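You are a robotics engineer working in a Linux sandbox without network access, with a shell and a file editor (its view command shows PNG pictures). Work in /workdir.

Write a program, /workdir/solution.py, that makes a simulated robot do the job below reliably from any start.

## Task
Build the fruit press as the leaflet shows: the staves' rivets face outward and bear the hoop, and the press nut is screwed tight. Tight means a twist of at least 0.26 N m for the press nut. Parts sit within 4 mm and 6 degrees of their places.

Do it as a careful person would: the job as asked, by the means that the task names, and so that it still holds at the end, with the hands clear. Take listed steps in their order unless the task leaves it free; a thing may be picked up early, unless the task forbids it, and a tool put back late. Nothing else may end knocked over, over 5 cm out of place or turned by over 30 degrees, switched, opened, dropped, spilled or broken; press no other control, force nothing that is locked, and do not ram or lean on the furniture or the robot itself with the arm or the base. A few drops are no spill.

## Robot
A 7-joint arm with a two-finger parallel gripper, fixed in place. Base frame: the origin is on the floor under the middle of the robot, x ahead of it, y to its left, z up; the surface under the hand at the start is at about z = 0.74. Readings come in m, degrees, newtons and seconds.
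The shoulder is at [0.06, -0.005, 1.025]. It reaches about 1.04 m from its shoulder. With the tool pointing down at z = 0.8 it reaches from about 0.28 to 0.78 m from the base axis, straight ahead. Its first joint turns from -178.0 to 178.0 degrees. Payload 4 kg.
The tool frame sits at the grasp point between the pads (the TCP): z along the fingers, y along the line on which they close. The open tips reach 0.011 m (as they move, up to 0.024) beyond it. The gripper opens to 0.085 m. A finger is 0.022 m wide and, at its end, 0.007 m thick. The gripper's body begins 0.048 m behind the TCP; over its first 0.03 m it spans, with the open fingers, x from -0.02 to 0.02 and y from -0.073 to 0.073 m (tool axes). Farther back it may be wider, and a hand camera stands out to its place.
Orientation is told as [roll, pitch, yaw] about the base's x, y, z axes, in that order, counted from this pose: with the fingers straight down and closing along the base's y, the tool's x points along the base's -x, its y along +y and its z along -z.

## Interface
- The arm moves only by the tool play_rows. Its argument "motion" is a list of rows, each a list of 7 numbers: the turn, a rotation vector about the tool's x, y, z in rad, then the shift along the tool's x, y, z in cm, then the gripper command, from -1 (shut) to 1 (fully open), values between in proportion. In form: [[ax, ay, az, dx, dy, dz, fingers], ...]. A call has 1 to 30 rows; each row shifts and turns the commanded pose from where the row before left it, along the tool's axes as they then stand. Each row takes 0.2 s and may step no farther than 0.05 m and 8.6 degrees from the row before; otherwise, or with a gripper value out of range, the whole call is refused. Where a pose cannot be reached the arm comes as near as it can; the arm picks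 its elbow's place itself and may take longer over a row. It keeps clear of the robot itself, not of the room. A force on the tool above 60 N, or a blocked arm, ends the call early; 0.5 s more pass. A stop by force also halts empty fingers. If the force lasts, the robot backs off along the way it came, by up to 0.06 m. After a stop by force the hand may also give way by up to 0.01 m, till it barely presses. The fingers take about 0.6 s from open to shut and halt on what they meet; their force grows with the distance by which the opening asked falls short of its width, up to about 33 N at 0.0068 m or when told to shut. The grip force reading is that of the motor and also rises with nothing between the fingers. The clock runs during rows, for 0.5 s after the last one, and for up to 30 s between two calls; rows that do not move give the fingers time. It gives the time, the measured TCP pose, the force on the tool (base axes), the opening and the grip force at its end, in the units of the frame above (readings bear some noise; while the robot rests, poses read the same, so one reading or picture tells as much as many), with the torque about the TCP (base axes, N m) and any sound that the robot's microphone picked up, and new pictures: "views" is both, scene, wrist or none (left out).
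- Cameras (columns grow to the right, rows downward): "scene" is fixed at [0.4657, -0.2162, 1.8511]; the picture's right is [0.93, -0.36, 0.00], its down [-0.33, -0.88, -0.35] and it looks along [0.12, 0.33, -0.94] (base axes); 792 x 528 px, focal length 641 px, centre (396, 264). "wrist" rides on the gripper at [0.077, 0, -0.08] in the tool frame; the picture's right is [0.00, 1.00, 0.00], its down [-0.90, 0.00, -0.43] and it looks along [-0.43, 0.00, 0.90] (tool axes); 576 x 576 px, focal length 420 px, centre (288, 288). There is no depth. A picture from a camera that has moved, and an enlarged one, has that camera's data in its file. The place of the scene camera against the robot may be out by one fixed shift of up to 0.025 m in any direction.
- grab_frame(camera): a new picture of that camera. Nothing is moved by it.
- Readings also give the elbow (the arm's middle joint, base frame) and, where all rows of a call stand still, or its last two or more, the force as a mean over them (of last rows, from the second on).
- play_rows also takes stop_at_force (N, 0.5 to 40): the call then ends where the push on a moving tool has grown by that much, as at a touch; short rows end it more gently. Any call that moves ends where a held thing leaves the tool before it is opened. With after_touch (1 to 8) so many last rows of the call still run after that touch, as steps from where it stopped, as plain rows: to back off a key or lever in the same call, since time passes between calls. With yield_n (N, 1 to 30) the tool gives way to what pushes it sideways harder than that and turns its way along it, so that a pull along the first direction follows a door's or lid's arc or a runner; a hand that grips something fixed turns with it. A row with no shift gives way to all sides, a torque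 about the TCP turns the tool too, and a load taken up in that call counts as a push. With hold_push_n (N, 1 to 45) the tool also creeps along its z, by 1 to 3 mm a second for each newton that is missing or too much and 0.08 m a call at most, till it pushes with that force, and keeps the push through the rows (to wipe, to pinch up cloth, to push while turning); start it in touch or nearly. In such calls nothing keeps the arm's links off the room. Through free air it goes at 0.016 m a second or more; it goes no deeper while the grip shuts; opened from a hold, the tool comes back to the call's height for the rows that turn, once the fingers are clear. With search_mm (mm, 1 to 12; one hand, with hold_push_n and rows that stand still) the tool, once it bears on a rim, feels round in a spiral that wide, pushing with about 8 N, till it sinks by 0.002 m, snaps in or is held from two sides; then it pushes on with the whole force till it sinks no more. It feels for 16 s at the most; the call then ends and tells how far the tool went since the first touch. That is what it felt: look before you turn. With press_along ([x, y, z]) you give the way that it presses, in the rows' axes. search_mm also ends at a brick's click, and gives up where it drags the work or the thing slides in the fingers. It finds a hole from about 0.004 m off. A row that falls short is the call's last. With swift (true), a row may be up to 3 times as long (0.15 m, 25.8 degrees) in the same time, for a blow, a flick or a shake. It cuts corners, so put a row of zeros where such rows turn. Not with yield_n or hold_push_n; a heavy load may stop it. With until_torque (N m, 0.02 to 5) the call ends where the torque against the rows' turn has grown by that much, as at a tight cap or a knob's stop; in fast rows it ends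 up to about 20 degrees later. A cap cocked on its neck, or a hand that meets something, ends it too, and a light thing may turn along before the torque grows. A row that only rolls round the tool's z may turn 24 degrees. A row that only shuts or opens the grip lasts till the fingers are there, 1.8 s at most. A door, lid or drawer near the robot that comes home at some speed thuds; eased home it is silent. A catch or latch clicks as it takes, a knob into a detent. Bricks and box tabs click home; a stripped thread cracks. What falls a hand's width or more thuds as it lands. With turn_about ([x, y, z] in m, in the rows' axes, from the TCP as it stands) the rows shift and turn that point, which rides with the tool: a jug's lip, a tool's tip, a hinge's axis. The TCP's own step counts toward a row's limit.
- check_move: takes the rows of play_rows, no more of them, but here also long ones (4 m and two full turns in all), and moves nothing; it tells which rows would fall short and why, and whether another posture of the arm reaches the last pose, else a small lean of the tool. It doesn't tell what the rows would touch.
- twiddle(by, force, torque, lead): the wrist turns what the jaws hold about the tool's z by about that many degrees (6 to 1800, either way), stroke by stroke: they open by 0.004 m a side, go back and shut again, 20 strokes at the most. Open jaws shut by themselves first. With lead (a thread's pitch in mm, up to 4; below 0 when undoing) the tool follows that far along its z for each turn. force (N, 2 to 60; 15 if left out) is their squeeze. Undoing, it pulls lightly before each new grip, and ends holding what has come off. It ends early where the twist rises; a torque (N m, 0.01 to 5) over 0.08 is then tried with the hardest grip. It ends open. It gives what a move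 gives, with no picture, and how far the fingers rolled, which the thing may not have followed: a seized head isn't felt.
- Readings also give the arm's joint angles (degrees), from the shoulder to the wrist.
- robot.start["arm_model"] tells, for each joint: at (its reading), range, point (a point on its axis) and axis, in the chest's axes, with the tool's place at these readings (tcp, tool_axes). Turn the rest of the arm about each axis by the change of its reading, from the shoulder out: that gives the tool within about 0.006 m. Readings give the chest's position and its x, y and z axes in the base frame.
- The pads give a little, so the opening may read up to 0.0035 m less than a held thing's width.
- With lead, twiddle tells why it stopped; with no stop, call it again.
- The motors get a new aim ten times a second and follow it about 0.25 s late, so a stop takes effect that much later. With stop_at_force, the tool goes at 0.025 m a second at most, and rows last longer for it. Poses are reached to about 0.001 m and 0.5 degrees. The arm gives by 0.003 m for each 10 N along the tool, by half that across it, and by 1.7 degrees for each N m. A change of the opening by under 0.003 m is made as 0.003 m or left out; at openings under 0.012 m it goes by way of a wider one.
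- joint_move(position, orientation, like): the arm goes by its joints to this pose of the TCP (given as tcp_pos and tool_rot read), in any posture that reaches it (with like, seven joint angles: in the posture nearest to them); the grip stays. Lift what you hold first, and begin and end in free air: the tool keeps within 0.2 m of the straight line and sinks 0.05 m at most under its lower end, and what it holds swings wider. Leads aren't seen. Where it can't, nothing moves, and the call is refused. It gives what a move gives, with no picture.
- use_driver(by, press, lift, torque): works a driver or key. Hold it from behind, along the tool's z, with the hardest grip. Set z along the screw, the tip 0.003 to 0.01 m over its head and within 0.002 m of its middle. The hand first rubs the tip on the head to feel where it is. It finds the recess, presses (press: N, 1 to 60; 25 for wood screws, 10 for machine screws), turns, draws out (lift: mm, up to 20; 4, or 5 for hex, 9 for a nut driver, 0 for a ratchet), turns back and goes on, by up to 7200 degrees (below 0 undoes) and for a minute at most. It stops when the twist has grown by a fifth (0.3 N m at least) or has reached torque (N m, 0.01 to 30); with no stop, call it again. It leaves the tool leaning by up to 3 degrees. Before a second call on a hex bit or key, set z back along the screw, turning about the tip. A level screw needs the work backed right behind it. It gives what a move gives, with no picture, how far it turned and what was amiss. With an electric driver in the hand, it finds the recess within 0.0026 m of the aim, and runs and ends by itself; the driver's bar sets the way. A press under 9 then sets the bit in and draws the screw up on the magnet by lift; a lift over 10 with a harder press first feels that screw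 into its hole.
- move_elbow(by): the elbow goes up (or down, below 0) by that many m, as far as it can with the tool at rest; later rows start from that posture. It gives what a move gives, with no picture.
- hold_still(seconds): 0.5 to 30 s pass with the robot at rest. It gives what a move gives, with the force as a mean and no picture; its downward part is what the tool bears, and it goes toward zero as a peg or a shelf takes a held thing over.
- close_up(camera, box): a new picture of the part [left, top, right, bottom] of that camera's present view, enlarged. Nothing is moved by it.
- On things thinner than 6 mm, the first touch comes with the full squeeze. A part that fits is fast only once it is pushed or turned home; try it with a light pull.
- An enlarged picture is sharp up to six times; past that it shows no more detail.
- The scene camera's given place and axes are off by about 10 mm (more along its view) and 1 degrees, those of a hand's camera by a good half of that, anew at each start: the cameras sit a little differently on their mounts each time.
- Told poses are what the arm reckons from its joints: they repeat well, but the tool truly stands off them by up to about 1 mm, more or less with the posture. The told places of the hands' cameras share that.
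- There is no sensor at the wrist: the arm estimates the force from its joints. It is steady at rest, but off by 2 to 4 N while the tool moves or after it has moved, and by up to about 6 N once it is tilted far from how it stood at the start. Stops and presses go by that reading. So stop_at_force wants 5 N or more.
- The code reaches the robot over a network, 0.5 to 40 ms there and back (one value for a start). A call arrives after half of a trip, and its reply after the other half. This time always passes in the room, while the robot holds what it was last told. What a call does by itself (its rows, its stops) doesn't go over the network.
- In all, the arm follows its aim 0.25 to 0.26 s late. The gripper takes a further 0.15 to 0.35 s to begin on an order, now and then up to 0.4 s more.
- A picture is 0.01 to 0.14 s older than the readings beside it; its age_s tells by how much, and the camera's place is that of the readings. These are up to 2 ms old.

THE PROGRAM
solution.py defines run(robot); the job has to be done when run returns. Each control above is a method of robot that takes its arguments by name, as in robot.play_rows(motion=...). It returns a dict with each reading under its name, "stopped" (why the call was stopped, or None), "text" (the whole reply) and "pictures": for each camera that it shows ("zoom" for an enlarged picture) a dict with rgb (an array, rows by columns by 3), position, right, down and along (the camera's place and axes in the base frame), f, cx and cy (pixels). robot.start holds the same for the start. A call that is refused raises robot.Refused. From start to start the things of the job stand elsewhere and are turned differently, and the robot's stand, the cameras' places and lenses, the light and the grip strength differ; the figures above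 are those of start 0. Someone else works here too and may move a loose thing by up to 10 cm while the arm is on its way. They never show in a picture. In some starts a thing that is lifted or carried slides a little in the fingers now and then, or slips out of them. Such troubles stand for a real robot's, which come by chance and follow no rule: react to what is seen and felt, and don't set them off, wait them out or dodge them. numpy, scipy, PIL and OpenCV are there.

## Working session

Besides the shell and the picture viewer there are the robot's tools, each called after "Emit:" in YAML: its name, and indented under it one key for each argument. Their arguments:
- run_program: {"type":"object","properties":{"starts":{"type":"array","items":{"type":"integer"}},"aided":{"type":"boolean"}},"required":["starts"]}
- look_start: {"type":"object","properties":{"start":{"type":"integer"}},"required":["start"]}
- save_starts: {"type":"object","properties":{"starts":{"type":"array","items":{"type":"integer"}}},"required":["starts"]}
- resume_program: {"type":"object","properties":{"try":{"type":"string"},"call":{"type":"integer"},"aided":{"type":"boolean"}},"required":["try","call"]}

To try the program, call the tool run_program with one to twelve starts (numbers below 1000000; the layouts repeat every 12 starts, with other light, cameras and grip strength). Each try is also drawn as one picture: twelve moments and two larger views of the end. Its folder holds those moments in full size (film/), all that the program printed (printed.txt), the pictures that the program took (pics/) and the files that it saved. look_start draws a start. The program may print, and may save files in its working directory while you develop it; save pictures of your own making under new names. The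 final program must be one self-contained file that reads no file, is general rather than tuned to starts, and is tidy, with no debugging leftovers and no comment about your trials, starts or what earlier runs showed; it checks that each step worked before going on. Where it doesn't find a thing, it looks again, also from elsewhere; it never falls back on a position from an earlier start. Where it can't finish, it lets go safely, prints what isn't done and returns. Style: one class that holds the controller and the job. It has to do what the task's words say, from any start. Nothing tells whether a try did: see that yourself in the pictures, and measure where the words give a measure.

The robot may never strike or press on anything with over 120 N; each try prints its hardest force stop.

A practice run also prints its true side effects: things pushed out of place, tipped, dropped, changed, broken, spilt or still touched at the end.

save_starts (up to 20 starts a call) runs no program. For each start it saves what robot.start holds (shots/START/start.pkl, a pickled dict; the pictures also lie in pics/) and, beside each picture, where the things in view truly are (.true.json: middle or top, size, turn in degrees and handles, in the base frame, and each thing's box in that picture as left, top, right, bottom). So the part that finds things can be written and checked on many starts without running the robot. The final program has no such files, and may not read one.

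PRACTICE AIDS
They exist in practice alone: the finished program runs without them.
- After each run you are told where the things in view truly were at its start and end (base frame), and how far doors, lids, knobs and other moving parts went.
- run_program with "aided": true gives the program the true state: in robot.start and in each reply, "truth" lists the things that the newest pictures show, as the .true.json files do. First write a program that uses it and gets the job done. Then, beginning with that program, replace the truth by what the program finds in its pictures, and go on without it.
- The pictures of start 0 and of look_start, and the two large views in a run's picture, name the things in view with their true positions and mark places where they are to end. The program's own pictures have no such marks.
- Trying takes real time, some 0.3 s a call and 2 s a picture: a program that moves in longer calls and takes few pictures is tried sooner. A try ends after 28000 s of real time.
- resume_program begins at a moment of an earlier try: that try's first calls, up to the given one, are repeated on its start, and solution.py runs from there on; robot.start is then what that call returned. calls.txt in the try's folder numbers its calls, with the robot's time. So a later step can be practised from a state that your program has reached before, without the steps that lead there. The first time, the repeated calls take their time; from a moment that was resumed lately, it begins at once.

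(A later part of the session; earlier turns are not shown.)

```bash
cd /workdir; cat src/60_act*
```

```text
    # ------------------------------------------------------------ handling

    def in_place(self, part):
        """Whether a part sits in one of its places in the press; till it is tight, the nut's place is anywhere on the thread."""
        if part.kind == 'press nut':
            local = inv(self.press) @ part.T
            highest = TIGHT_NUT if self.tight else SEATS[part.kind][0] * MM
            return guided(part.kind, local) and TIGHT_NUT - 4 * MM < local[2, 3] < highest + 4 * MM
        return part.sure and any(apart(part.T, T)[0] < 3.2 * MM and min(apart(part.T, T @ R)[1] for R in likenesses(part.kind, 120)) < rad(5.3)
                                 for T in self.seats(part.kind))

    def strayings(self, part):
        """Poses to which a part may have strayed by itself: a stave leans in its slot, the nut slips round in the fingers."""
        if part.views or abs(part.T[2, 2]) < 0.98:
            return []
        if part.kind == 'stave':
            foot = shift(z=-0.047 * np.sign(part.T[2, 2]))
            return [part.T @ foot @ turn(X, angle) @ inv(foot) for angle in rad(steps(2.6 if self.in_press(part) else 8, 1.3))]
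        return [part.T @ turn(Z, angle) for angle in rad(np.arange(0, 180, 4)) if part.kind == 'press nut']

    def in_press(self, part):
        return np.linalg.norm((part.T - self.press)[:2, 3]) < 0.07

    def confirm(self, part, view, least_credit=0.36):
        """Fits a part to a close view; raises if it is not where it was known to be."""
        blockers = self.world([part])
        give = (0.05,) * 3 + (0.002,) * 3 if part.views else (0.006, 0.006, 0.02) + ((3e-4, 3e-4, 6e-4) if self.in_press(part) else (8e-4, 8e-4, 2e-4))

        def settled(start):
            T, _ = fit(body_of(part.kind), start, [view] + part.views, (2, 1.2, 0.8), blockers, give)
            return edge_credit(part.kind, T, [view], blockers), T

        best = settled(part.T)
        if best[0] < 0.7:
            best = max([best] + [(credit_there - 0.04, T) for credit_there, T in map(settled, self.strayings(part))], key=lambda pair: pair[0])
        part.credit, T = best
        if part.credit < least_credit:
            self.lose(part)
            raise RuntimeError(f'the {part.kind} is not where it was')
        part.T = T
        if part.kind == 'stave':
            read_rivet(part, [view], blockers)

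    def measure_hold(self, view):
        """Finds how the held part sits between the fingers, where it may have slid or turned."""
        part, back, pivot = self.held, inv(view.tool), shift(z=0.012)
        own = Record(**{**vars(view), 'eye': self.mount, 'hand': placed(view.hand, back)})
        blockers = placed(only(self.world(), 'boxes', 'drums'), back)
        s = placed(body_of(part.kind), inv(pivot) @ part.in_hand)

        def settled(start, trust):
            T, _ = fit(s, start, [own], (2, 1.2, 0.8, 0.6), blockers, (0.002, 0.012, 0.002, 0.0008, 0.0001, 0.0008), 1e-6)
            T = T @ inv(pivot) @ part.in_hand
            alike = likeness('wood', [own], apply(T, CORES['stave'])[None], blockers, 1)[0] if part.kind == 'stave' else 1
            return edge_credit(part.kind, T, [own], blockers, trust) * min(1, 0.3 + 0.8 * alike), T

        slides, best = twist_grid(ry=rad(steps(14, 2)), x=steps(0.015, 0.0015), z=steps(0.015, 0.0015)), settled(pivot, 0.7)
        needed = best[0] + 0.06
        for start in [pivot @ turn(Y, angle) for angle in rad([0, -30, 30]) if needed < 0.82]:
            scores = rate(s, start, [own], slides, 1.0 * MM, blockers)
            for i in peaks(slides * (0, 0.05, 0, 1, 0, 1), scores, 4 * MM, 6):
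                credit_there, T = settled(nudged(start, slides[i]), 0.2)
                worth = credit_there - 5 * np.linalg.norm(slides[i, 3:])
                needed, best = (worth, (credit_there, T)) if worth > needed else (needed, best)
        part.credit, part.in_hand = best

    def check_grip(self):
        """Raises if the held part has left the fingers."""
        part = self.held
        part.T = self.tool @ part.in_hand
        if self.reading['width'] < max(part.width - 5 * MM, 0.4 * part.width):
            self.lose(part)
            raise RuntimeError(f'the {part.kind} has slipped out of the fingers')

    def withdraw(self):
        """Draws the open hand back along its axis."""
        self.inch(self.tool @ shift(z=-0.02), 0.007)
        self.glide(self.aim @ shift(z=0.02 - STANDOFF))

    def close_in(self, T):
        """Slides the open fingers gently up to a grasp; returns whether they got there."""
        self.inch(T @ shift(z=-0.03), 0.02)
        if self.inch(T @ shift(z=-0.008), 0.005, 8) or self.inch(T @ shift(z=-0.008), 0.002, 6):
            self.inch(T, 0.002, 6)
        return (inv(T) @ self.tool)[2, 3] > -3 * MM

    def take(self, move):
        """Closes the fingers on a part; returns False if a close look shows that the move has to be planned anew."""
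        part, planned, sure = move.part, move.part.T @ move.grasp, move.part.sure
        self.set_opening(move.width + 2 * move.gap)
        self.travel(planned @ shift(z=-STANDOFF))
        self.confirm(part, self.snap())
        T = part.T @ move.grasp
        if apart(T, planned)[0] > 2.5 * MM or apart(T, planned)[1] > rad(10) or sure > part.sure:
            return False
        if not self.close_in(T):
            self.withdraw()
            self.lose(part)
            raise RuntimeError(f'the fingers met something on their way to the {part.kind}')
        off = twist_between(np.eye(4), inv(T) @ self.tool)
        self.grip(0)
        part.firm = move.way == 'firm'
        if not max(1.5 * MM, part.firm * (move.width - 4.5 * MM)) < self.reading['width'] < move.width + 2.5 * MM:
            self.grip(move.width + 2 * move.gap)
            self.withdraw()
            self.lose(part)
            raise RuntimeError(f'the fingers did not close on the {part.kind} as they should')
        self.held, self.reviewed = part, self.reviewed and part.kind not in ('stave', 'press nut')
        part.views, part.fitted, part.width = [], False, move.width if part.firm else 8 * MM
        part.in_hand = inv(move.grasp @ nudged(np.eye(4), off * (0, 1, 0, 1, 0, 1)))
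        return True

    def lift(self, source):
        start = self.tool
        for lift, step, force in zip(source.lifts, (0.004, 0.012), (20, None)):
            self.inch(shift(*lift) @ start, step, force)
            self.check_grip()

    def sight(self, site, view):
        """The site's pose as the view shows it, going by the socket, slot, pegs or spindle that is to take the part."""
        held, on_pegs = self.held, (self.held.kind, site.name) == ('block', 'press')
        guides = join(placed(PRESS, self.press), *[placed(SHAPES[p.kind], p.T) for p in self.parts if p.fitted])
        if on_pegs:
            guides.wire = join(*[placed(SHAPES[p.kind], p.T) for p in self.parts if p.fitted and p.kind in ('plate', 'block')]).wire
        mouth = site.T[:3, 3] + Z * (site.entry - underside(held.kind, site.T))
        guides.wire = guides.wire[np.linalg.norm(guides.wire[:, :3] - mouth, axis=1) < 0.11]
        blockers = join(placed(SHAPES[held.kind], view.tool @ held.in_hand), *[placed(SHAPES[p.kind], p.T) for p in self.parts if not p.fitted and p is not held])
        give = (1e-5, 1e-5, 0.01 if on_pegs else 1e-5, 0.0004, 0.0004, 0.0001)
        return fit(placed(guides, shift(*-mouth)), shift(*mouth), [view], (1.5, 1.0, 0.7), blockers, give, 1e-6)[0] @ shift(*-mouth) @ site.T

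    def bring(self, T, height, step, force=None):
        """Moves the held part to this height above the pose T; returns the height at which it then is."""
        self.inch(shift(z=height) @ T @ inv(self.held.in_hand), step, force)
        self.check_grip()
        return self.held.T[2, 3] - T[2, 3]

    def insert(self, site):
        """Lowers the held part into its socket or slot or onto its spindle or pegs, feeling round if it does not go in."""
        toward = unit((self.tool @ self.mount)[:3, 2] * (1, 1, 0) + 1e-6 * X)
        self.bring(site.T, site.entry + 0.022, 0.015)
        for along, across in PROBES:
            self.bring(site.T, site.entry + 0.007, 0.005, 8)
            view = self.snap()
            self.measure_hold(view)
            T = shift(*(along * toward + across * np.cross(Z, toward)) * MM) @ self.sight(site, view)
            inside = max(site.entry - 0.009, 0.002)
            legs = ((site.entry + 0.0045, 0.002), (site.entry + 0.002, 0.002), (inside, 0.001))
            if all(self.bring(T, height, step, 6) < height + 2.5 * MM for height, step in legs):
                break
        else:
            return False
        T = shift(*(self.held.T[:3, 3] - T[:3, 3]) * (0.5, 0.5, 0)) @ T
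        for force in (10, 14, 18):
            if self.held.T[2, 3] - T[2, 3] > 0.007:
                self.bring(T, 0.004, 0.005, force)
        slack = np.clip(site.entry - 7 * MM, 3.5 * MM, 9 * MM)
        return -5.5 * MM < self.bring(T, -0.007 - site.drop, 0.001, 7) + site.drop < slack + site.drop

    def lay(self, site):
        """Lowers the held part onto the bare board or table; returns whether it got there."""
        self.bring(site.T, 0.03, 0.012, None if self.held.firm else 8)
        self.bring(site.T, 0.006, 0.005, 8)
        return self.bring(site.T, -0.007, 0.0015, 5) < (2 * MM if self.held.firm else 0.02)

    def release(self):
        part, self.held = self.held, None
        self.grip(self.reading['width'] + 2 * NARROW_GAP + 2 * MM)
        self.withdraw()
        return part

    def put(self, site):
        """Carries the held part to a site and leaves it there; raises, still holding it, if it does not go in."""
        part, hover = self.held, shift(*site.lifts[-1]) @ site.T
        self.travel(hover @ inv(part.in_hand))
        self.check_grip()
        if part.firm:
            self.measure_hold(self.snap())
            part.firm = part.credit > 0.52
        hand = join(hand_at(self.reading['width']), hand_at(self.reading['width'] + 2 * NARROW_GAP))
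        way_down = [shift(z=z) @ site.T @ inv(part.in_hand) for z in spread(0, site.lifts[-1][2], 0.01)]
        if (site.entry and not part.firm) or not all(self.reachable(T, hand, site.cloud, 0) for T in way_down):
            raise RuntimeError(f'the {part.kind} has slid too far in the fingers')
        if not (self.insert(site) if site.entry else self.lay(site)):
            self.mishaps.append(site.T @ inv(part.in_hand))
            self.bring(hover, 0, 0.008)
            raise RuntimeError(f'the {part.kind} does not go in')
        part.T = shift(z=-site.drop) @ site.T
        self.release()
        if part.firm:
            self.confirm(part, self.snap(), 0.36 if site.name == 'press' else 0.56)
            part.fitted = self.in_place(part)
        else:
            self.lose(part)

    def push(self, move):
        """Slides a part along the ground with the shut fingertips."""
        part, planned = move.part, move.part.T @ move.grasp
        self.set_opening(0)
        self.travel(planned @ shift(z=-STANDOFF))
        before = part.T
        self.confirm(part, self.snap())
        if apart(before, part.T)[0] > 2.5 * MM:
            return
        arrived = self.close_in(shift(*(part.T - before)[:3, 3]) @ planned)
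        if arrived:
            self.inch(shift(*move.slide) @ self.tool, 0.003, 11)
            self.inch(shift(*-RUN_UP * unit(move.slide)) @ self.tool, 0.002)
            part.T = move.after
        self.withdraw()
        self.lose(part)
        if not arrived:
            raise RuntimeError(f'the fingers met something beside the {part.kind}')

    def make(self, move):
        """Carries out a move; a grasp that leads to trouble, or round in circles, is noted to be shunned."""
        part = move.part
        tool, part.moves, part.inspected = part.T @ move.grasp, part.moves + 1, False
        self.mishaps.append(tool)
        try:
            if move.way == 'push':
                self.push(move)
            elif self.take(move):
                self.lift(move.source)
                self.put(move.target)
        except RuntimeError:
            part.setbacks += 1
            raise
        if part.moves < 6:
            self.mishaps.pop()

    def nut_grasp(self, nut):
        """The upright grasp across the nut's bar from which the wrist can turn clockwise the farthest."""
        grasps = [turn(Z, angle) @ pose(0.016 * Z, DOWN) for angle in (0, np.pi)]
        rolls = [-np.inf if q is None else q[6] for q, _ in (posture(self.arm, nut.T @ grasp) for grasp in grasps)]
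        return Record(part=nut, grasp=grasps[np.argmax(rolls)], width=32 * MM, gap=WIDE_GAP, way='firm')

    def wrist_room(self):
        """How far the wrist can still turn clockwise."""
        return rad(self.reading['joint angles'][6] - 2) - self.arm.limits[6, 0]

    def wind(self, angle, rows, **options):
        """Turns the held nut clockwise; returns whether it went all the way."""
        start = self.tool
        self.play([self.aim @ turn(Z, angle * (k + 1) / rows) for k in range(rows)], free=False, **options)
        return apart(start @ turn(Z, angle), self.tool)[1] < rad(4) and self.wrist_room() > 0

    def on_thread(self, T):
        """The nearest pose that the nut can have on the spindle."""
        return pose((*self.press[:2, 3], max(T[2, 3], self.press[2, 3] + TIGHT_NUT))) @ turn(Z, heading(T[:3, 0]))

    def screw(self, nut):
        """Gives the nut up to half a turn, and notes when it has become tight."""
        nut.T = self.on_thread(nut.T)
        if not self.take(self.nut_grasp(nut)):
            return
        if not self.wind(np.clip(self.wrist_room() - rad(8), 0.5, np.pi), 30, hold_push_n=8, until_torque=0.55):
            for _ in range(30):
                self.settle()
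                self.tight = self.reading['moment'][2] > TIGHT_TWIST
                if self.tight or not self.wind(rad(3), 2):
                    break
        self.check_grip()
        self.release()
        nut.T, nut.fitted = self.on_thread(nut.T), True
```

```bash
cd /workdir; cat src/55_plan*; cat src/70_job*
```

```text
    # ------------------------------------------------------------ planning

    def headroom(self, kind, T, cloud):
        """How far a part has to rise from T to be well above what stands close by."""
        skin = apply(T, SHAPES[kind].cloud)
        near = cloud[np.abs(cloud[:, :2] - T[:2, 3]).max(1) < 0.15]
        close = np.isfinite(cKDTree(skin[::3, :2]).query(near[:, :2], distance_upper_bound=0.04)[0])
        return max(0.045, near[close, 2].max(initial=0) + 0.024 - skin[:, 2].min())

    def site(self, kind, T, cloud, name, cost=0.0, entry=0.0, drop=0.0, lifts=None):
        """A place where a part lies or may be put.

        entry is how far above T the part first meets what guides it, and drop how far below T it comes to rest."""
        far = np.linalg.norm(cloud[:, :2] - T[:2, 3], axis=1)
        cloud = cloud[far < np.interp(cloud[:, 2] - self.press[2, 3], (-0.03, 0.1), (0.2, 0.5))]
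        lifts = lifts or [Z * self.headroom(kind, T, cloud)]
        return Record(kind=kind, T=T, name=name, cost=cost, entry=entry, drop=drop, lifts=lifts, cloud=cloud, known={})

    def things_near(self, part, reach):
        return [placed(PRESS, self.press)] + [placed(SHAPES[p.kind], p.T) for p in self.parts if p is not part and apart(p.T, part.T)[0] < reach]

    def source(self, part, T):
        """The site from which a loose part is taken if it lies at T; None if it cannot be lifted there."""
        cloud, first = self.world([part]).cloud, way_out(part.kind, T, self.things_near(part, 0.22 + apart(T, part.T)[0]))
        if first is None:
            return None
        rise = self.headroom(part.kind, shift(*first) @ T, cloud) - 0.012
        return self.site(part.kind, T, cloud, 'source', lifts=[first, first + rise * Z])

    def vacant(self, part, T, margin):
        """Whether the part could come down to T without touching a loose part."""
        loose = [p for p in self.parts if p is not part and not p.fitted and apart(p.T, T)[0] < 0.3]
        solids = join(*[placed(SHAPES[p.kind], p.T) for p in loose])
        return all(gap_between(part.kind, shift(z=z) @ T, solids) > margin for z in (0, 0.02, 0.04, 0.07, 0.1))

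    def seats(self, kind):
        """The places of a kind of part in the press; those of the blocks follow the plate's pegs."""
        base = self.press
        for plate in (p for p in self.parts if p.kind == 'plate' and p.fitted and kind == 'block'):
            base = pose((*plate.T[:2, 3], self.press[2, 3])) @ turn(Z, heading(plate.T[:3, 0]))
        return seats_of(kind, base)

    def goal_sites(self, part):
        """The free places of a part in the press, in each way that it may be turned there."""
        kind, cloud, sites = part.kind, self.world([part]).cloud, []
        taken = [p.T[:3, 3] for p in self.parts if p.fitted and p.kind == kind and p is not part]
        for T in self.seats(kind):
            others = np.linalg.norm(np.reshape(taken, (-1, 3)) - T[:3, 3], axis=1)
            if others.min(initial=1) > 0.015 and self.vacant(part, T, MM):
                drop, entry = 5 * MM * (kind == 'washer'), (SEATS[kind][1] - SEATS[kind][0]) * MM + underside(kind, T)
                site = self.site(kind, shift(z=drop) @ T @ turn(Z, PLATE_LEAD * (kind == 'plate')), cloud, 'press', entry=entry - drop, drop=drop)
                sites += [Record(**{**vars(site), 'T': site.T @ R, 'cost': 0.3 * (R[2, 2] * part.T[2, 2] < -0.5)}) for R in likenesses(kind)]
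        return sites

    def rack_sites(self, part):
        """The free slots of the racks, for a stave with its rivet end up; toward the robot if it could not be seen."""
        cloud, sites = self.world([part]).cloud, []
        for x, y in RACK_SLOTS:
            T = self.press @ shift(x * MM, y * MM, BOARD + 55 * MM)
            if self.vacant(part, T, 6 * MM) and (part is self.held or part.T[2, 2] < 0.9 or apart(part.T, T)[0] > 0.015):
                site = self.site('stave', T, cloud, 'rack', 1.5 * (part.inspected and not part.sure), RACK_TOP - BOARD)
                sites += [site, Record(**{**vars(site), 'T': T @ turn(Z, np.pi), 'cost': 0.0})]
        return sites

    def flat_sites(self, part, attitudes, margin=0.008):
        """Roomy spots on the bare board or table, in easy reach, for a part in each of the attitudes and turned all round."""
        kind, cloud, sites = part.kind, self.world([part]).cloud, []
        spots = apply(self.press, [(x, y, 0) for x in steps(0.52, 0.02) for y in steps(0.2, 0.02) + 0.06])
        spots[:, 2] = ground(self.press, spots)
        obstacles = cKDTree(cloud[:, :2])
        for R, k in itertools.product(attitudes, range(12)):
            R = turn(Z, k * np.pi / 6) @ R
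            outline_points = apply(R, SHAPES[kind].cloud)[::len(SHAPES[kind].cloud) // 30, :2]
            room = obstacles.query(spots[:, None, :2] + outline_points, distance_upper_bound=0.1)[0].min(1)
            awkward = np.abs(np.linalg.norm(spots[:, :2], axis=1) - 0.56) / 0.2 + 3 * np.exp(-room / 0.025) + (spots[:, 2] < self.press[2, 3] + BOARD) * 0.3
            for i in peaks(spots, (room > margin) / (1 + awkward), 0.12, 3):
                sites.append(self.site(kind, pose(spots[i] + Z * (underside(kind, R) + 3 * MM)) @ R, cloud, 'flat', 0.5 * awkward[i], drop=3 * MM))
        return sites

    def rough_costs(self, site, poses):
        """For many grasps at once, a lower bound of what it costs to use them at a site."""
        tools = site.T @ poses
        leans = np.arccos(np.clip(-tools[:, 2, 2], -1, 1))
        reach = np.linalg.norm(tools[:, :3, 3] - self.arm.lengths[2] * tools[:, :3, 2] - self.arm.shoulder, axis=1)
        return np.where((leans < STEEPEST) & (reach < 0.985 * sum(self.arm.lengths[:2])), site.cost + (leans / rad(65)) ** 2, np.inf)

    def access(self, site, grasp, width):
        """How deep a grasp may go at a site with a wide and with a narrow gap, and what reaching there costs."""
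        T = site.T @ grasp
        key = (np.rint(T * 2000).astype(int).tobytes(), width)
        if key not in site.known:
            site.known[key] = self.try_access(site, T, width) or (-1, -1, np.inf)
        return site.known[key]

    def try_access(self, site, T, width, gap=NARROW_GAP):
        span = apply(T, hand_corners(width))
        margin = 0.3 * MM if site.kind == 'washer' else 1.5 * MM
        depth = ((span[:, 2] - ground(self.press, span) - margin) / -T[2, 2]).min()
        local = apply(inv(T), site.cloud)
        heights, local = site.cloud[local[:, 2] > -0.3, 2], local[local[:, 2] > -0.3]
        narrow = min(depth, free_depth(local, width, gap))
        if narrow < DEPTHS[0]:
            return None
        there = T @ shift(z=min(narrow, 0.015))
        reached = [posture(self.arm, P) for P in (there, there @ shift(z=-STANDOFF), shift(*site.lifts[-1]) @ there)]
        if any(q is None or effort(q, reached[0][0]) > 1.2 for q, _ in reached):
            return None
        _, elbow, wrist = forward(self.arm, reached[0][0])
        forearm = shape(drums=np.r_[(elbow + wrist) / 2, unit(elbow - wrist), self.arm.lengths[1] / 2 + 0.04, 0.06])
        if distances(site.cloud[site.cloud[:, 2] > wrist[2] - 0.08], forearm).min(initial=1) < 0.01:
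            return None
        above = local[heights > span[:, 2].min() - 0.03]
        for a, b in zip([np.zeros(3)] + site.lifts, site.lifts):
            for share in spread(0, 1, 0.009 / np.linalg.norm(b - a))[1:]:
                narrow = min(narrow, free_depth(above - (a + share * (b - a)) @ T[:3, :3], width, gap))
        cost = 0.5 * max(strain for _, strain in reached)
        cost += 1.5 * sum(apart(T, P)[1] < rad(12) and (np.abs(apply(inv(T), P[:3, 3])) < (0.01, 0.01, 0.04)).all() for P in self.mishaps)
        if site.entry:
            cost += min(self.blindness(site, T @ shift(z=min(narrow, 0.008)), width) / (0.5 * MM), 6)
        return min(narrow, free_depth(local, width, WIDE_GAP)), narrow, cost

    def blindness(self, site, tool, width):
        """How far out the wrist camera may be about where the held part's foot is, just before it enters its guide."""
        raised = shift(z=site.entry + 7 * MM)
        tool, T = raised @ tool, raised @ site.T
        view = Record(eye=tool @ self.mount, f=self.focal * 288, centre=np.full(2, 288), size=np.full(2, 576), hand=placed(hand_in_view(width), tool))
        fitted = join(placed(only(RING, 'drums'), self.press), *[placed(only(SHAPES[p.kind], 'boxes'), p.T) for p in self.parts if p.fitted])
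        t = trace(placed(only(body_of(site.kind), 'wire', 'rods', 'balls', 'boxes', 'drums'), T), view, fitted)

        def slides(points):
            return np.stack(np.broadcast_arrays(np.cross(tool[:3, 1], points - tool[:3, 3]), tool[:3, 0], tool[:3, 2]), -2)

        J = dot(slides(t.points), ways_across(view, t)[:, None])
        foot = slides(T[:3, 3] - Z * underside(site.kind, T))[:, :2]
        return np.sqrt(np.trace(foot.T @ np.linalg.inv(J.T @ J / (0.5 * MM) ** 2 + np.diag(np.array([0.1, 0.005, 0.005]) ** -2)) @ foot))

    def transfer(self, source, targets, ceiling, onward=None, grasps=None):
        """The cheapest way, below the ceiling, to take a part from its source to one of the targets with one grasp.

        onward(target) is the cost of going on from there."""
        grasps, later = grasps or grasps_of(source.kind), {}
        least = grasps.costs.min(1)
        bounds = np.array([least + self.rough_costs(source, grasps.poses) + self.rough_costs(t, grasps.poses) for t in targets]).reshape(-1, len(least))
        queue = [(bounds[t, g], 0, t, g) for t, g in zip(*np.nonzero(bounds < ceiling))]
        heapq.heapify(queue)
        while queue:
            cost, stage, t, g = heapq.heappop(queue)
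            if cost > ceiling:
                break
            wide, narrow, extra = self.access(source, grasps.poses[g], grasps.widths[g])
            limit = 1.0
            if stage:
                _, limit, more = self.access(targets[t], grasps.poses[g], grasps.widths[g])
                extra += more
            holds = grasps.costs[g] + np.where(DEPTHS <= wide, 0, 0.6) + np.where(DEPTHS <= min(narrow, limit), 0, np.inf)
            depth = DEPTHS[np.argmin(holds)]
            if stage == 3 or (stage == 2 and onward is None):
                return Record(source=source, target=targets[t], grasp=grasps.poses[g] @ shift(z=depth), width=grasps.widths[g],
                              gap=WIDE_GAP if depth <= wide else NARROW_GAP, cost=cost)
            if stage == 2:
                later[t] = later[t] if t in later else onward(targets[t])
                extra += later[t]
            cost = bounds[t, g] - least[g] + holds.min() + extra
            if cost < ceiling:
                heapq.heappush(queue, (cost, stage + 1, t, g))
        return None

    def upright_sites(self, part):
        """Places where a part can wait, the right way up, for a better grasp."""
        if part.kind == 'stave':
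            return self.rack_sites(part)
        return self.flat_sites(part, [UPSIDE_DOWN if part.T[2, 2] < 0 and part.kind not in ONE_WAY_UP else np.eye(4)])

    def lying_sites(self, part):
        return self.flat_sites(part, LYING.get(part.kind, []))

    def onward(self, targets, ceiling, otherwise=np.inf):
        """A function that tells what it costs to go on from a site to the best of the targets."""
        def cost(site):
            move = self.transfer(Record(**{**vars(site), 'T': shift(z=-site.drop) @ site.T, 'cost': 0.0}), targets, ceiling)
            return 0.25 * move.cost if move else otherwise
        return cost

    def at_rest(self, part, T, things):
        """The pose in which a part that has slid to T comes to lie."""
        if part.kind != 'stave':
            return T
        R = LYING['stave'][int(T[2, 1] < 0)]
        flat = shift(*T[:2, 3], ground(self.press, T[:3, 3]) + underside('stave', R)) @ turn(Z, heading(T[:3, 2]) - heading(R[:3, 2])) @ R
        return flat if min(gap_between('stave', flat, s) for s in things) > -MM else T

    def crowding(self, part, cloud):
        """A function that tells how hemmed in, or how far off, the part would be at a pose."""
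        trees = {level: [cKDTree(cloud[cloud[:, 2] > self.press[2, 3] + level + above, :2]) for above in (3 * MM, 25 * MM)] for level in (TABLE, BOARD)}

        def cost(T):
            points = apply(T, SHAPES[part.kind].cloud[::7])[:, :2]
            low, tall = trees[BOARD if ground(self.press, T[:3, 3]) > self.press[2, 3] + TABLE + MM else TABLE]
            near = np.exp(-low.query(points)[0] / 0.012) + np.exp(-tall.query(points)[0] / 0.03)
            return near.mean() + max(np.hypot(*T[:2, 3]) - 0.68, 0) / 0.2
        return cost

    def pushes(self, part):
        """The pushes that the hand has room for, with how much freer each leaves the part, the best first."""
        things, cloud, options = self.things_near(part, 0.35), self.world([part]).cloud, []
        crowding, chance = self.crowding(part, cloud), np.random.default_rng(part.moves)
        for spot, inward, way in push_lines(part.kind, part.T):
            poses = list(itertools.islice(sliding(part.kind, part.T, spot, inward, way, things), 24))
            for count in (n for n in (2, 3, 5, 8, 12, 17, 24) if n <= len(poses)):
                after = self.at_rest(part, poses[count - 1], things)
                if apply(inv(self.press), after[:3, 3])[1] > min(TABLE_FRONT + 0.04, apply(inv(self.press), part.T[:3, 3])[1] - 3 * MM):
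                    top = min(spot[2], apply(after @ inv(part.T), spot)[2])
                    options.append(Record(gain=crowding(part.T) - crowding(after) - 0.7 * count * PUSH_STEP, line=(*spot[:2], round(top, 3), *way),
                                          slide=way * (count * PUSH_STEP + RUN_UP), after=after))

        @functools.cache
        def tools(line):
            way = np.array(line[3:])
            return [(tool, free_slide(tool, way, cloud)) for tool in pushing_poses(part.kind, part.T, line[:3], way)]

        for push in sorted(options, key=lambda push: chance.uniform(0, 0.03 * part.moves) - push.gain):
            site = self.site(part.kind, part.T, cloud, 'push', lifts=[push.slide])
            for tool in (tool for tool, room in tools(push.line) if room >= np.linalg.norm(push.slide)):
                _, depth, cost = self.try_access(site, tool, 0.0, 0.0) or (-1, -1, np.inf)
                if depth >= 0 and cost < 1.5:
                    yield Record(**vars(push), part=part, grasp=inv(part.T) @ tool, way='push')
                    break

    def freeing_push(self, part):
        """A push along the ground after which a part can be grasped."""
        spots = self.flat_sites(part, LYING['stave'] if part.kind == 'stave' else [pose(axes=part.T[:3, :3])])
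        for push in itertools.islice(self.pushes(part), 10):
            site = push.gain > 0 and self.source(part, push.after)
            if site and (self.transfer(site, spots, 4.5) or self.transfer(site, spots, 4.0, grasps=rough_grasps(part.kind, push.after, NARROW_GRASP))):
                return push
        return None

    def rough_move(self, part, widest):
        """A move that takes a part as it lies to a roomy spot."""
        source = self.source(part, part.T)
        spots, onward = self.flat_sites(part, [pose(axes=part.T[:3, :3])], 0.02), self.onward(self.upright_sites(part), 4.0, 1.5)
        move = source and self.transfer(source, spots, 12.0, onward, rough_grasps(part.kind, part.T, widest))
        return move and Record(**vars(move), part=part, way='rough')

    def next_move(self, parts, their_turn=True):
        """The best move that brings one of the parts nearer to its place, or into it if it is their turn; None if there is none."""
        options = []
        for part in sorted(parts, key=lambda p: (p.setbacks // 2, not guided(p.kind, inv(self.press) @ p.T), -p.T[2, 3])):
            source = self.source(part, part.T)
            sites = [functools.cache(functools.partial(f, part)) for f in (self.goal_sites, self.upright_sites, self.lying_sites)]
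            options += [(part, source, sites)] if source else []
        for stages in (((0, 4.0), (1, 4.5)), ((2, 5.5),), ((0, 8.0), (1, 8.0), (2, 9.0))):
            for (part, source, sites), (stage, ceiling) in itertools.product(options, stages):
                onward = self.onward(sites[stage - 1](), stages[0][1] - 1.5 * (len(stages) < 2)) if stage else None
                move = (stage or (part.sure and their_turn)) and self.transfer(source, sites[stage](), ceiling, onward)
                if move:
                    return Record(**vars(move), part=part, way='firm')
        resorts = (lambda p: self.rough_move(p, NARROW_GRASP if p.kind == 'stave' else FULL_OPENING), self.freeing_push,
                   lambda p: self.rough_move(p, FULL_OPENING))
        return next(filter(None, (resort(part) for resort in resorts for part in parts)), None)

    def refuge(self):
        """The best site at which the held part can be left with the grasp as it is, from a little height if need be."""
        part, grasp = self.held, inv(self.held.in_hand)
        known = self.upright_sites(part) + self.lying_sites(part) if part.firm else []
        flat = self.flat_sites(part, [pose(axes=part.T[:3, :3])], 0.02)
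        raised = [[Record(**{**vars(s), 'T': shift(z=z) @ s.T, 'drop': s.drop + z}) for s in flat] for z in (0, 0.01, 0.025)]
        for sites in [known] + raised:
            costs = [self.grasp_cost(site, grasp, self.reading['width']) for site in sites]
            if min(costs, default=np.inf) < np.inf:
                return sites[np.argmin(costs)]
        raise RuntimeError(f'there is nowhere to put the {part.kind} down')

    def grasp_cost(self, site, grasp, width):
        """What it costs to be at a site with a grasp that is no longer free to choose."""
        cost = self.rough_costs(site, grasp[None])[0]
        _, depth, more = self.access(site, grasp, width) if cost < np.inf else (-1, -1, 0)
        return cost + more if depth > -1.5 * MM else np.inf

    # ------------------------------------------------------------ the job

    def count_fitted(self, kind):
        return sum(p.fitted and p.kind == kind for p in self.parts)

    def due(self):
        """The kind of part whose turn it is; None once all are fitted."""
        return next((kind for kind, count in COUNTS.items() if self.count_fitted(kind) < count), None)

    def search(self, part):
        """Looks for a part round the place where it was last, ever farther out."""
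        part.searches += 1
        if part.searches > 2:
            return self.survey()
        place = part.T[:3, 3]
        self.look_round(np.r_[place[:2], min(place[2], ground(self.press, place) + 0.04)], 0.03 + 0.08 * part.searches, 3 + 3 * part.searches)

    def make_room(self, parts):
        """A move that takes another loose part out of the way of these, or of the press."""
        spots = np.array([p.T[:3, 3] for p in parts] + [self.press[:3, 3]])
        others = [(np.linalg.norm(spots - p.T[:3, 3], axis=1).min(), i) for i, p in enumerate(self.parts) if not p.fitted and p.moves < 3 and not any(p is q for q in parts)]
        return next(filter(None, (self.next_move([self.parts[i]], False) for far, i in sorted(others) if far < 0.16)), None)

    def review(self):
        """Looks at the press from all sides and checks afresh what can be seen of the parts in it."""
        fitted = [p for p in self.parts if p.fitted]
        staves = np.array([p.T for p in fitted if p.kind == 'stave'])
        heads = np.array([apply(T, RIVET + 4 * MM * Y) for T in staves])
        poses = self.choose_views(heads, [heads.mean(0)], 0.32, 5, (20, 35, 50), self.world(), faces=staves[:, :3, 1])
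        views = [self.snap() for _ in self.visit(poses)]
        self.reviewed = True
        for part in fitted:
            known = self.world([part])
            part.T, _ = fit(body_of(part.kind), part.T, views, (2, 1.2, 0.8), known, (0.02,) * 3 + (0.001,) * 3)
            part.credit = edge_credit(part.kind, part.T, views, known, 0.7)
            if part.kind == 'stave':
                read_rivet(part, views, known)
            part.fitted = self.in_place(part)
            if part.credit < 0.3:
                self.lose(part)

    def advance(self):
        """Does the next thing that brings the job on; returns False if there is nothing more to do, or nothing that could."""
        kind = self.due()
        loose = [p for p in self.parts if p.kind == kind and not p.fitted]
        sought = [p for p in self.missing if p.searches < (3 if loose or p.kind != kind else 5)]
        doubtful = [p for p in loose if not p.sure and not p.inspected and abs(p.T[2, 2]) > 0.98]
        if self.held:
            self.put(self.refuge())
        elif not self.reviewed and (kind == 'hoop' or self.tight):
            self.review()
        elif self.tight:
            return False
        elif kind is None:
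            self.screw(next(p for p in self.parts if p.kind == 'press nut'))
        elif sought:
            self.search(sought[0])
        elif doubtful:
            self.inspect(doubtful[0])
        elif loose and (move := self.next_move(loose) or self.make_room(loose) or next(self.pushes(loose[0]), None)):
            self.make(move)
        elif self.fresh_looks:
            self.fresh_looks -= 1
            self.located = self.located or self.locate_press()
            if self.located:
                self.survey()
        else:
            return False
        return True

    def let_go(self):
        """Lowers whatever is still held till it rests on something, leaves it there, and draws the hand back."""
        self.inch(shift(z=-0.3) @ self.tool, 0.005, 8)
        self.release()

    def build(self):
        """Fits the parts in the leaflet's order and tightens the nut, going on after whatever goes wrong."""
        for step in range(MOST_STEPS + 3):
            try:
                if (step >= MOST_STEPS and not self.held) or not self.advance():
                    break
            except Exception as trouble:
                print('Setback:', trouble)
        if self.held:
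            self.let_go()
        undone = [f'{kind} not in place' for kind, count in COUNTS.items() if self.count_fitted(kind) < count]
        undone += ['press nut not tight'] * (not self.tight)
        print('Not done: ' + ', '.join(undone) if undone else 'The press is built and its nut is tight.')


def run(robot):
    PressBuilder(robot).build()
```

```bash
cd /workdir; cat src/45_grasps*; cat dev/mc.py; cat dev/ed.py; cat dev/build.py
```

```text
# ---------------------------------------------------------------- grasps
# A grasp is a line along which the hand comes in. Its pose has the fingertips level with an anchor in the part;
# the depth is how far they go on past it.

DEPTHS = np.arange(-12, 37) * MM
WIDE_GAP, NARROW_GAP = 7 * MM, 3.5 * MM
STEEPEST, STANDOFF = rad(68), 0.07
RUN_UP, PUSH_STEP = 3 * MM, 6 * MM


def pinch(width, anchors, xs, zs, cost=0.0, at=np.eye(4)):
    """A way to close on a part along the y axis of the frame at; xs and zs span the patch that the pads can touch."""
    patch = np.stack(np.meshgrid(spread(*xs, 2.0), [0], spread(*zs, 1.5)), -1).reshape(-1, 3)
    return Record(width=width * MM, anchors=[np.array([x, 0, z]) * MM for x, z in anchors], patch=patch * MM, cost=cost, at=at)


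def all_round(width, heights, zs, sideways=(0,)):
    return [pinch(width, itertools.product(sideways, heights), (0, 0), zs, at=turn(Z, k * np.pi / 12)) for k in range(12)]


PINCHES = {
    'drain tube': all_round(26, (-32, -16, 0, 16, 32), (-42, 42)),
    'stave': [pinch(30, [(0, z) for z in (-44, -30, -15, 0, 15, 30, 44)], (-3, 3), (-53, 53), at=turn(Z, np.pi / 2)),
              pinch(9, [(0, z) for z in (-44, -20, 0, 44)], (-13, 13), (-53, 53))]
             + [pinch(7, [(0, 0)], (0, 0), (-3, 3), 2.0, frame(RIVET, Y, X) @ turn(Z, k * np.pi / 6)) for k in range(6)],
    'hoop': [pinch(12, [(side * 86, 0), (side * 90, 0)], sorted((side * 73, side * 96)), (-7, 7)) for side in (-1, 1)]
            + [pinch(4, [(0, 0)], (-8, 8), (-9, 9), 1.0, turn(Z, k * np.pi / 6) @ shift(y=70.2 * MM)) for k in range(12)],
    'plate': all_round(32, (4, 10), (-4, 16)),
    'block': [pinch(54, [(0, z) for z in (-8, 0, 8)], (-9, 9), (-16, 16), at=turn(Z, np.pi / 2)),
              pinch(22, [(x, z) for x in (-14, 0, 14) for z in (-8, 0, 8)], (-25, 25), (-16, 16)),
              pinch(36, [(0, z) for z in (-14, 0, 14)], (-9, 9), (-25, 25), at=frame((0, 0, 0), X, Y))],
    'thrust disc': all_round(58, (0,), (-6, 6), (-5, 0, 5)),
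    'washer': all_round(36, (0,), (-1.5, 1.5), (-5, 0, 5)),
    'press nut': all_round(32, (0, 8), (-15, 15))
                 + [pinch(10, [(side * 31, 0)], sorted((side * 17, side * 46)), (0, 0), 1.0, shift(z=NUT_BAR) @ turn(X, k * np.pi / 12))
                    for side in (-1, 1) for k in range(12)],
}


@functools.cache
def hand_front(width, gap):
    """For each mm of the tool's x and y, how far ahead the hand reaches, with a margin, as it closes from this gap."""
    spots = np.stack(np.meshgrid(np.arange(-110, 111), np.arange(-110, 111), [0], indexing='ij'), -1)[:, :, 0] * MM
    front = np.full(spots.shape[:2], -9.0)
    margins = np.array([1.4, 1.4, 2, 2, 2] * 2 + [4] * 7) * MM
    for opening in spread(width + 4.4 * MM, width + 2 * gap, 3 * MM) if gap else [width]:
        hand = hand_at(opening)
        for box, margin in zip(hand.boxes, margins):
            axes = box[3:12].reshape(3, 3)
            start, way = (spots - box[:3]) @ axes.T, axes[:, 2] + 1e-9
            a, b = (-box[12:] - margin - start) / way, (box[12:] + margin - start) / way
            enter, leave = np.minimum(a, b).max(-1), np.maximum(a, b).min(-1)
            front = np.maximum(front, np.where(enter < leave, leave + fingertip(width) - fingertip(opening), -9))
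    for drum in hand.drums:
        front = np.maximum(front, np.where(np.linalg.norm(spots, axis=-1) < drum[7] + 6 * MM, drum[2] + drum[6] + 6 * MM, -9))
    return front


@functools.cache
def hand_corners(width):
    """The corners of the hand as it closes on this width, with some room round those behind the fingers."""
    points = np.concatenate([corners(hand_at(width + 2 * gap)) for gap in (0, WIDE_GAP)])
    return points + np.outer(points[:, 2] < -0.04, 4 * MM * Z)


def free_depth(local, width, gap):
    """How far the hand can go on along its axis before it comes too near the points, given in the tool's frame."""
    cells = np.clip(np.rint(local[:, :2] / MM).astype(int) + 110, 0, 220)
    return (local[:, 2] - hand_front(width, gap)[cells[:, 0], cells[:, 1]]).min(initial=9.0)


def hold_costs(patch, middle, tip):
    """How poor the hold is at each depth, for a patch and the part's middle given in the tool's frame."""
    patch = patch[np.abs(patch[:, 0]) < 11 * MM][:, ::2]
    past = tip + DEPTHS[:, None] - patch[:, 1]
    inside = np.minimum(np.minimum(past, 34 * MM - past), 11 * MM - np.abs(patch[:, 0]))
    share = (inside > 0) / np.maximum((inside > 0).sum(1, keepdims=True), 1)
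    centre = share @ patch
    radius = (share * np.linalg.norm(patch - centre[:, None], axis=2)).sum(1)
    bite, lever = inside.max(1, initial=0), np.linalg.norm(centre - middle[::2], axis=1)
    on_pad = np.abs(tip + DEPTHS - centre[:, 1] - 12 * MM)
    cost = 2 * MM / (radius + MM) * (1 + lever / (50 * MM)) + 5 * np.exp(-bite / (2 * MM)) + on_pad / (60 * MM)
    return np.where(bite > 1.2 * MM, cost, np.inf)


def grasp_table(kind, rows):
    """Poses in the part's frame, widths and costs at each depth of those grasps that the part itself leaves room for."""
    for grasp, width, costs in rows:
        costs[DEPTHS > free_depth(apply(inv(grasp), SHAPES[kind].cloud), width, WIDE_GAP)] = np.inf
    rows = [row for row in rows if row[2].min() < 6]
    return Record(poses=np.reshape([r[0] for r in rows], (-1, 4, 4)), widths=[r[1] for r in rows], costs=np.reshape([r[2] for r in rows], (-1, len(DEPTHS))))


@functools.cache
def grasps_of(kind):
    """The grasps that hold a part in a known way."""
    rows = []
    for p in PINCHES[kind]:
        for anchor, flip, k in itertools.product(p.anchors, (0, np.pi), range(24)):
            local = shift(*anchor) @ turn(Y, k * np.pi / 12) @ turn(Z, flip) @ shift(z=-fingertip(p.width))
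            costs = hold_costs(apply(inv(local), p.patch), inv(p.at @ local)[:3, 3], fingertip(p.width))
            rows.append((p.at @ local, p.width, p.cost + costs))
    return grasp_table(kind, rows)


def level_jaws(at, azimuth, slant):
    """The tool's pose at a point, with its jaws level and its axis leaning by the slant."""
    return pose(at) @ turn(Z, azimuth) @ pose(axes=DOWN) @ turn(Y, slant)


def rough_grasps(kind, T, widest):
    """Grasps with level jaws that take a part as it happens to lie, and may turn it as they close."""
    skin, rows = apply(T, SHAPES[kind].cloud), []
    anchors = apply(T, [z * Z for z in ((-0.03, 0, 0.03) if kind in ('stave', 'drain tube') else (0,))])
    for anchor, k, slant in itertools.product(anchors, range(36), rad([-50, -35, -20, 0, 20, 35, 50])):
        G = level_jaws(anchor, k * np.pi / 18, slant)
        local = apply(inv(G), skin)
        lane = np.abs(local[:, 0]) < 13 * MM
        across = local[lane, 1]
        width = np.round(np.ptp(across) / (2 * MM)) * 2 * MM
        if width <= min(widest, FULL_OPENING - 2 * WIDE_GAP):
            lower_side = min(skin[lane][side > side.max() - 3 * MM, 2].mean() for side in (across, -across))
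            below = DEPTHS * np.cos(slant) + 11 * MM * abs(np.sin(slant)) + min(lower_side - anchor[2] + MM, 0)
            costs = width / 0.03 + np.linalg.norm(anchor - T[:3, 3]) / 0.06 + 3 * np.exp(-below / (4 * MM)) + below / 0.1
            rows.append((inv(T) @ G @ shift(0, across.min() + np.ptp(across) / 2, -fingertip(width)), width, np.where(below > 2.4 * MM, costs, np.inf)))
    return grasp_table(kind, rows)


def push_lines(kind, T):
    """The ways to push a part along the ground: the spot on its side, the way into that side, and the way of the push."""
    skin = apply(T, SHAPES[kind].cloud) - T[:3, 3]
    length = heading(T[:3, 2 if abs(T[2, 2]) < 0.7 else 0])
    for side, share in itertools.product(length + np.arange(4) * np.pi / 2, (0, 0.45, -0.45, 0.85, -0.85)):
        depths, offsets = skin @ bearing(side), skin @ bearing(side + np.pi / 2)
        miss = np.abs(offsets - share * np.abs(offsets).max())
        lane = miss < miss.min() + 4 * MM
        face = skin[lane & (depths < depths[lane].min() + 4 * MM)]
        for angle in rad([0, 30, -30]):
            yield T[:3, 3] + np.r_[face[:, :2].mean(0), face[:, 2].max()], bearing(side), bearing(side + angle)


def sliding(kind, T, spot, inward, way, things):
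    """The poses of a pushed part, one for each step, till it jams among the things or turns off the fingertip."""
    left, turned, P = np.cross(Z, way), 0.0, T
    lever = (spot - T[:3, 3]) * (1, 1, 0)
    lever -= left * np.clip(lever @ left, -6 * MM, 6 * MM)
    drag = 0.8 * np.linalg.norm((SHAPES[kind].cloud @ T[:2, :3].T), axis=1).max()
    while apply(turn(Z, turned), inward) @ way > np.cos(rad(45)):
        arm = apply(turn(Z, turned), lever)
        spins = np.cross(arm, way)[2] * PUSH_STEP / (drag ** 2 + arm @ arm) + rad([0, 1, -1, 2.5, -2.5, 4, -4])
        tip = P[:3, 3] + arm
        options = ((spin, shift(*tip + way * PUSH_STEP) @ turn(Z, spin) @ shift(*-tip) @ P) for spin in spins)
        spin, P = next(((spin, Q) for spin, Q in options if passable(kind, T, things, [Q], 0)), (0, None))
        if P is None:
            return
        turned += spin
        yield P


def pushing_poses(kind, T, spot, way):
    """Poses, the better ones first, from which the shut fingertips can push a part below the spot, with a short run-up."""
    skin = apply(T, SHAPES[kind].cloud)
    heights = (min(spot[2] - 7 * MM, skin[:, 2].min() + 8 * MM), spot[2] - 3 * MM)
    for oblique, height, slant, k in itertools.product((0, 0.5), heights, rad([0, 20, -20, 40, -40, 55, -55]), range(4)):
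        tool = level_jaws((*spot[:2], height), heading(way) + (k + oblique) * np.pi / 2, slant)
        tool, back = tool @ shift(11 * MM * np.sign(tool[2, 0].round(3)), 0, -fingertip(0)), 0.01
        while back < 0.035 and (gap := distances(apply(inv(tool), skin + back * way), hand_at(0)).min()) < RUN_UP:
            back += RUN_UP - gap + 0.3 * MM
        if back < 0.035 and tool[:3, 2] @ way > -0.45:
            yield shift(*-back * way) @ tool


def free_slide(tool, way, cloud):
    """How far the shut hand can go this way from a pose, with room to draw back anywhere along it."""
    local, gone = apply(inv(tool), cloud[np.linalg.norm(cloud - tool[:3, 3] - 0.08 * way, axis=1) < 0.25]), 0.0
    while gone < 0.2 and free_depth(local - gone * way @ tool[:3, :3], 0.0, 0.0) >= 0:
        gone += PUSH_STEP
    return gone - PUSH_STEP


# ---------------------------------------------------------------- where parts go

# Height of each part's middle when it is set down in the press (the nut on the start of the thread), and the height at which its underside first meets what guides it.
SEATS = {'drain tube': (20.5, 154), 'stave': (33, 0), 'hoop': (70.5, 88), 'plate': (79, 154), 'block': (93, 82),
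         'thrust disc': (117, 154), 'washer': (124.5, 154), 'press nut': (152.7, 154)}
TIGHT_NUT = 141 * MM
TIGHT_TWIST = 0.62
# The nut drags the plate round a little as it becomes tight, so the plate is set down turned the other way.
PLATE_LEAD = rad(2.3)
# A rough grasp of a stave that is wider than this swings it a long way round.
NARROW_GRASP = 47 * MM
UPSIDE_DOWN = turn(X, np.pi)
ONE_WAY_UP = ('stave', 'plate', 'press nut')
# How parts come to rest on their sides.
LYING = {'stave': [turn(X, np.pi / 2), turn(X, rad(-85.7))], 'drain tube': [turn(X, np.pi / 2)],
         'block': [turn(X, np.pi / 2), turn(Y, np.pi / 2)], 'press nut': [turn(X, np.pi / 2), turn(X, -np.pi / 2)]}


def seats_of(kind, press):
    """The places of this kind of part in the press."""
    middle = press @ shift(z=SEATS[kind][0] * MM)
    if kind == 'stave':
        return [middle @ turn(Z, k * np.pi / 5) @ shift(y=SOCKET_RADIUS) for k in range(10)]
    return [middle @ shift(y=side * 32 * MM) for side in (-1, 1)] if kind == 'block' else [middle]


def likenesses(kind, count=24):
    """The turns under which a part fits its place as well as before."""
    spins = {'stave': 1, 'hoop': 2, 'plate': 2, 'block': 2}.get(kind, count)
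    flips = [np.eye(4)] if kind in ONE_WAY_UP else [np.eye(4), UPSIDE_DOWN]
    return [turn(Z, 2 * np.pi * k / spins) @ flip for flip in flips for k in range(spins)]


def underside(kind, T):
    """How far a part reaches below its middle."""
    return -(SHAPES[kind].cloud @ T[2, :3]).min()


def passable(kind, T, things, poses, room):
    """Whether a part can go from T through the poses and gain this room from the things, other than one that it is seated in."""
    for s in things:
        gap = gap_between(kind, T, s)
        if gap > -5 * MM and any(gap_between(kind, P, s) < min(gap - 1.2 * MM + 0.15 * (P - T)[2, 3], room) for P in poses):
            return False
    return True


def way_out(kind, T, things):
    """The shift after which a part can rise straight up from among the things; None if it is pinned."""
    slants = [bearing(a * np.pi / 4) * np.sin(b) + Z * np.cos(b) for b in rad([30, 60, 82]) for a in range(8)]
    for room, first in itertools.product((3 * MM, 0.5 * MM), [0.012 * Z] + [way * far for far in (0.025, 0.05) for way in slants]):
        moves = [first * share for share in (0.2, 0.4, 0.7, 1)] + [first + z * Z for z in np.arange(0.008, 0.07, 0.008)]
        if passable(kind, T, things, [shift(*move) @ T for move in moves], room):
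            return first
    return None


# Where to try a part that does not go in at once: mm along and across the camera's line of sight.
PROBES = [(0, 0), (0, 0), (1.6, 0), (-1.6, 0), (0, 1.3), (0, -1.3), (3.2, 0), (-3.2, 0), (2, 2), (-2, -2), (2, -2), (-2, 2)]
MOST_STEPS = 150
from p1 import *
from scipy.optimize import linprog
def heights(B,pts,top):
    W=placed(PRESS,B.press);h=ground(B.press,pts);near=shape(boxes=W.boxes[np.linalg.norm(W.boxes[:,:2]-pts[0,:2],axis=1)-np.linalg.norm(W.boxes[:,12:],axis=1)<.15][:-2],drums=W.drums)
    for z in B.press[2,3]+np.array([-50,-42,-40])*MM:
        if z<top: h=np.where(distances(np.c_[pts[:,:2],np.full(len(pts),z-MM)],near)<0,z,h)
    return h
def settle(B,kind,T,top=9):
    for _ in range(3):
        pts=apply(T,SHAPES[kind].cloud);h=heights(B,pts,top);d=pts-T[:3,3]
        r=linprog([1,0,0],A_ub=-np.c_[np.ones(len(d)),d[:,0],d[:,1]],b_ub=pts[:,2]-h,bounds=[(None,None),(-.25,.25),(-.25,.25)])
        z,a,b=r.x;T=nudged(T,np.array([b,-a,0,0,0,z]))
    return T
def ok(B,kind,T): return gap_between(kind,T,placed(PRESS,B.press))>-1.6*MM
seed0,seed1=map(int,sys.argv[1:3]);kinds=sys.argv[3:] or ['stave']
for seed in range(seed0,seed1):
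    rng=np.random.default_rng(seed);s=seed%12;B=offline(s);kind=kinds[seed%len(kinds)].replace('_',' ')
    part=[p for p in B.parts if p.kind==kind][0];B.parts=[part]
    mk=lambda k,T:Record(**{**vars(part),'kind':k,'T':T,'fitted':True,'sure':True})
    if kind!='drain tube': B.parts+=[mk('drain tube',seats_of('drain tube',B.press)[0])]+[mk('stave',T) for T in seats_of('stave',B.press)[(kind=='stave'):]]
    while True:
        u,v=rng.uniform(-.54,.0),rng.uniform(-.17,.2)
        R={'stave':[turn(X,np.pi/2),turn(X,-np.pi/2)]*4+[turn(Y,np.pi/2)],'block':[np.eye(4),turn(X,np.pi/2),turn(Y,np.pi/2)],'drain tube':[turn(X,np.pi/2)]}[kind];R=R[rng.integers(len(R))]
        a=rng.uniform(0,6.3) if rng.random()<.5 else rng.integers(4)*np.pi/2+rng.normal(0,.1)
        T=settle(B,kind,B.press@shift(u,v,-.05)@turn(Z,a)@R)
        if ok(B,kind,T) and np.hypot(*T[:2,3])<.86 and np.hypot(u,v)>.085 and apart(T,B.press@turn(Z,a)@R)[1]<rad(38) and distances(apply(T,SHAPES[kind].cloud),placed(PRESS,B.press)).min()<1e-3:
            cr=B.crowding(part,B.world([part]).cloud)(T)
            if cr>.25 or rng.random()<.1: break
    part.T=T;part.sure=kind!='stave' or T[2,1]>-.5;part.views=[];out=[];t0=time.time();done=False
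    head=f"{seed} L{s} {kind[:5]} ({u*1000:.0f},{v*1000:.0f}) r{np.hypot(*T[:2,3]):.2f} ax{(B.press[:3,:3].T@T[:3,2]).round(2)} f{T[2,1]:.2f}:"
    for step in range(9):
        part.moves=step;m=B.next_move([part]) or next(B.pushes(part),None)
        if not m: break
        out.append(tell(B,m).replace('stave>',''))
        if m.way!='push': done=True;break
        T=nudged(m.after,np.r_[0,0,rng.normal(0,.06),rng.normal(0,.003,2),0]);top=apply(part.T,SHAPES[kind].cloud)[:,2].max()-.006
        part.T=next((P for P in (settle(B,kind,T,top),settle(B,kind,m.after,top)) if ok(B,kind,P)),m.after)
    print('' if done else 'FAIL',head,' | '.join(out),f'{time.time()-t0:.0f}s',flush=True)
def sub(f,a,b):
    f='/workdir/'+(f if '/' in f else [g for g in __import__('glob').glob('src/*.py',root_dir='/workdir') if g[4:].startswith(f)][0])
    t=open(f).read();assert t.count(a)==1,(f,t.count(a),a);open(f,'w').write(t.replace(a,b))
def cut(f,a,b,new):
    f='/workdir/'+(f if '/' in f else [g for g in __import__('glob').glob('src/*.py',root_dir='/workdir') if g[4:].startswith(f)][0])
    t=open(f).read();assert t.count(a)==1,(f,t.count(a),a);i=t.index(a);j=t.index(b,i+1) if b else len(t);open(f,'w').write(t[:i]+new+t[j:])
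import glob,sys
upto=sys.argv[1] if len(sys.argv)>1 else '99'
txt=''.join(open(f).read() for f in sorted(glob.glob('/workdir/src/*.py')) if f.split('/')[-1][:2]<=upto)
for extra in sys.argv[2:]: txt+='\n'+open(extra).read()
compile(txt,'solution.py','exec')
open('/workdir/solution.py','w').write(txt)
```

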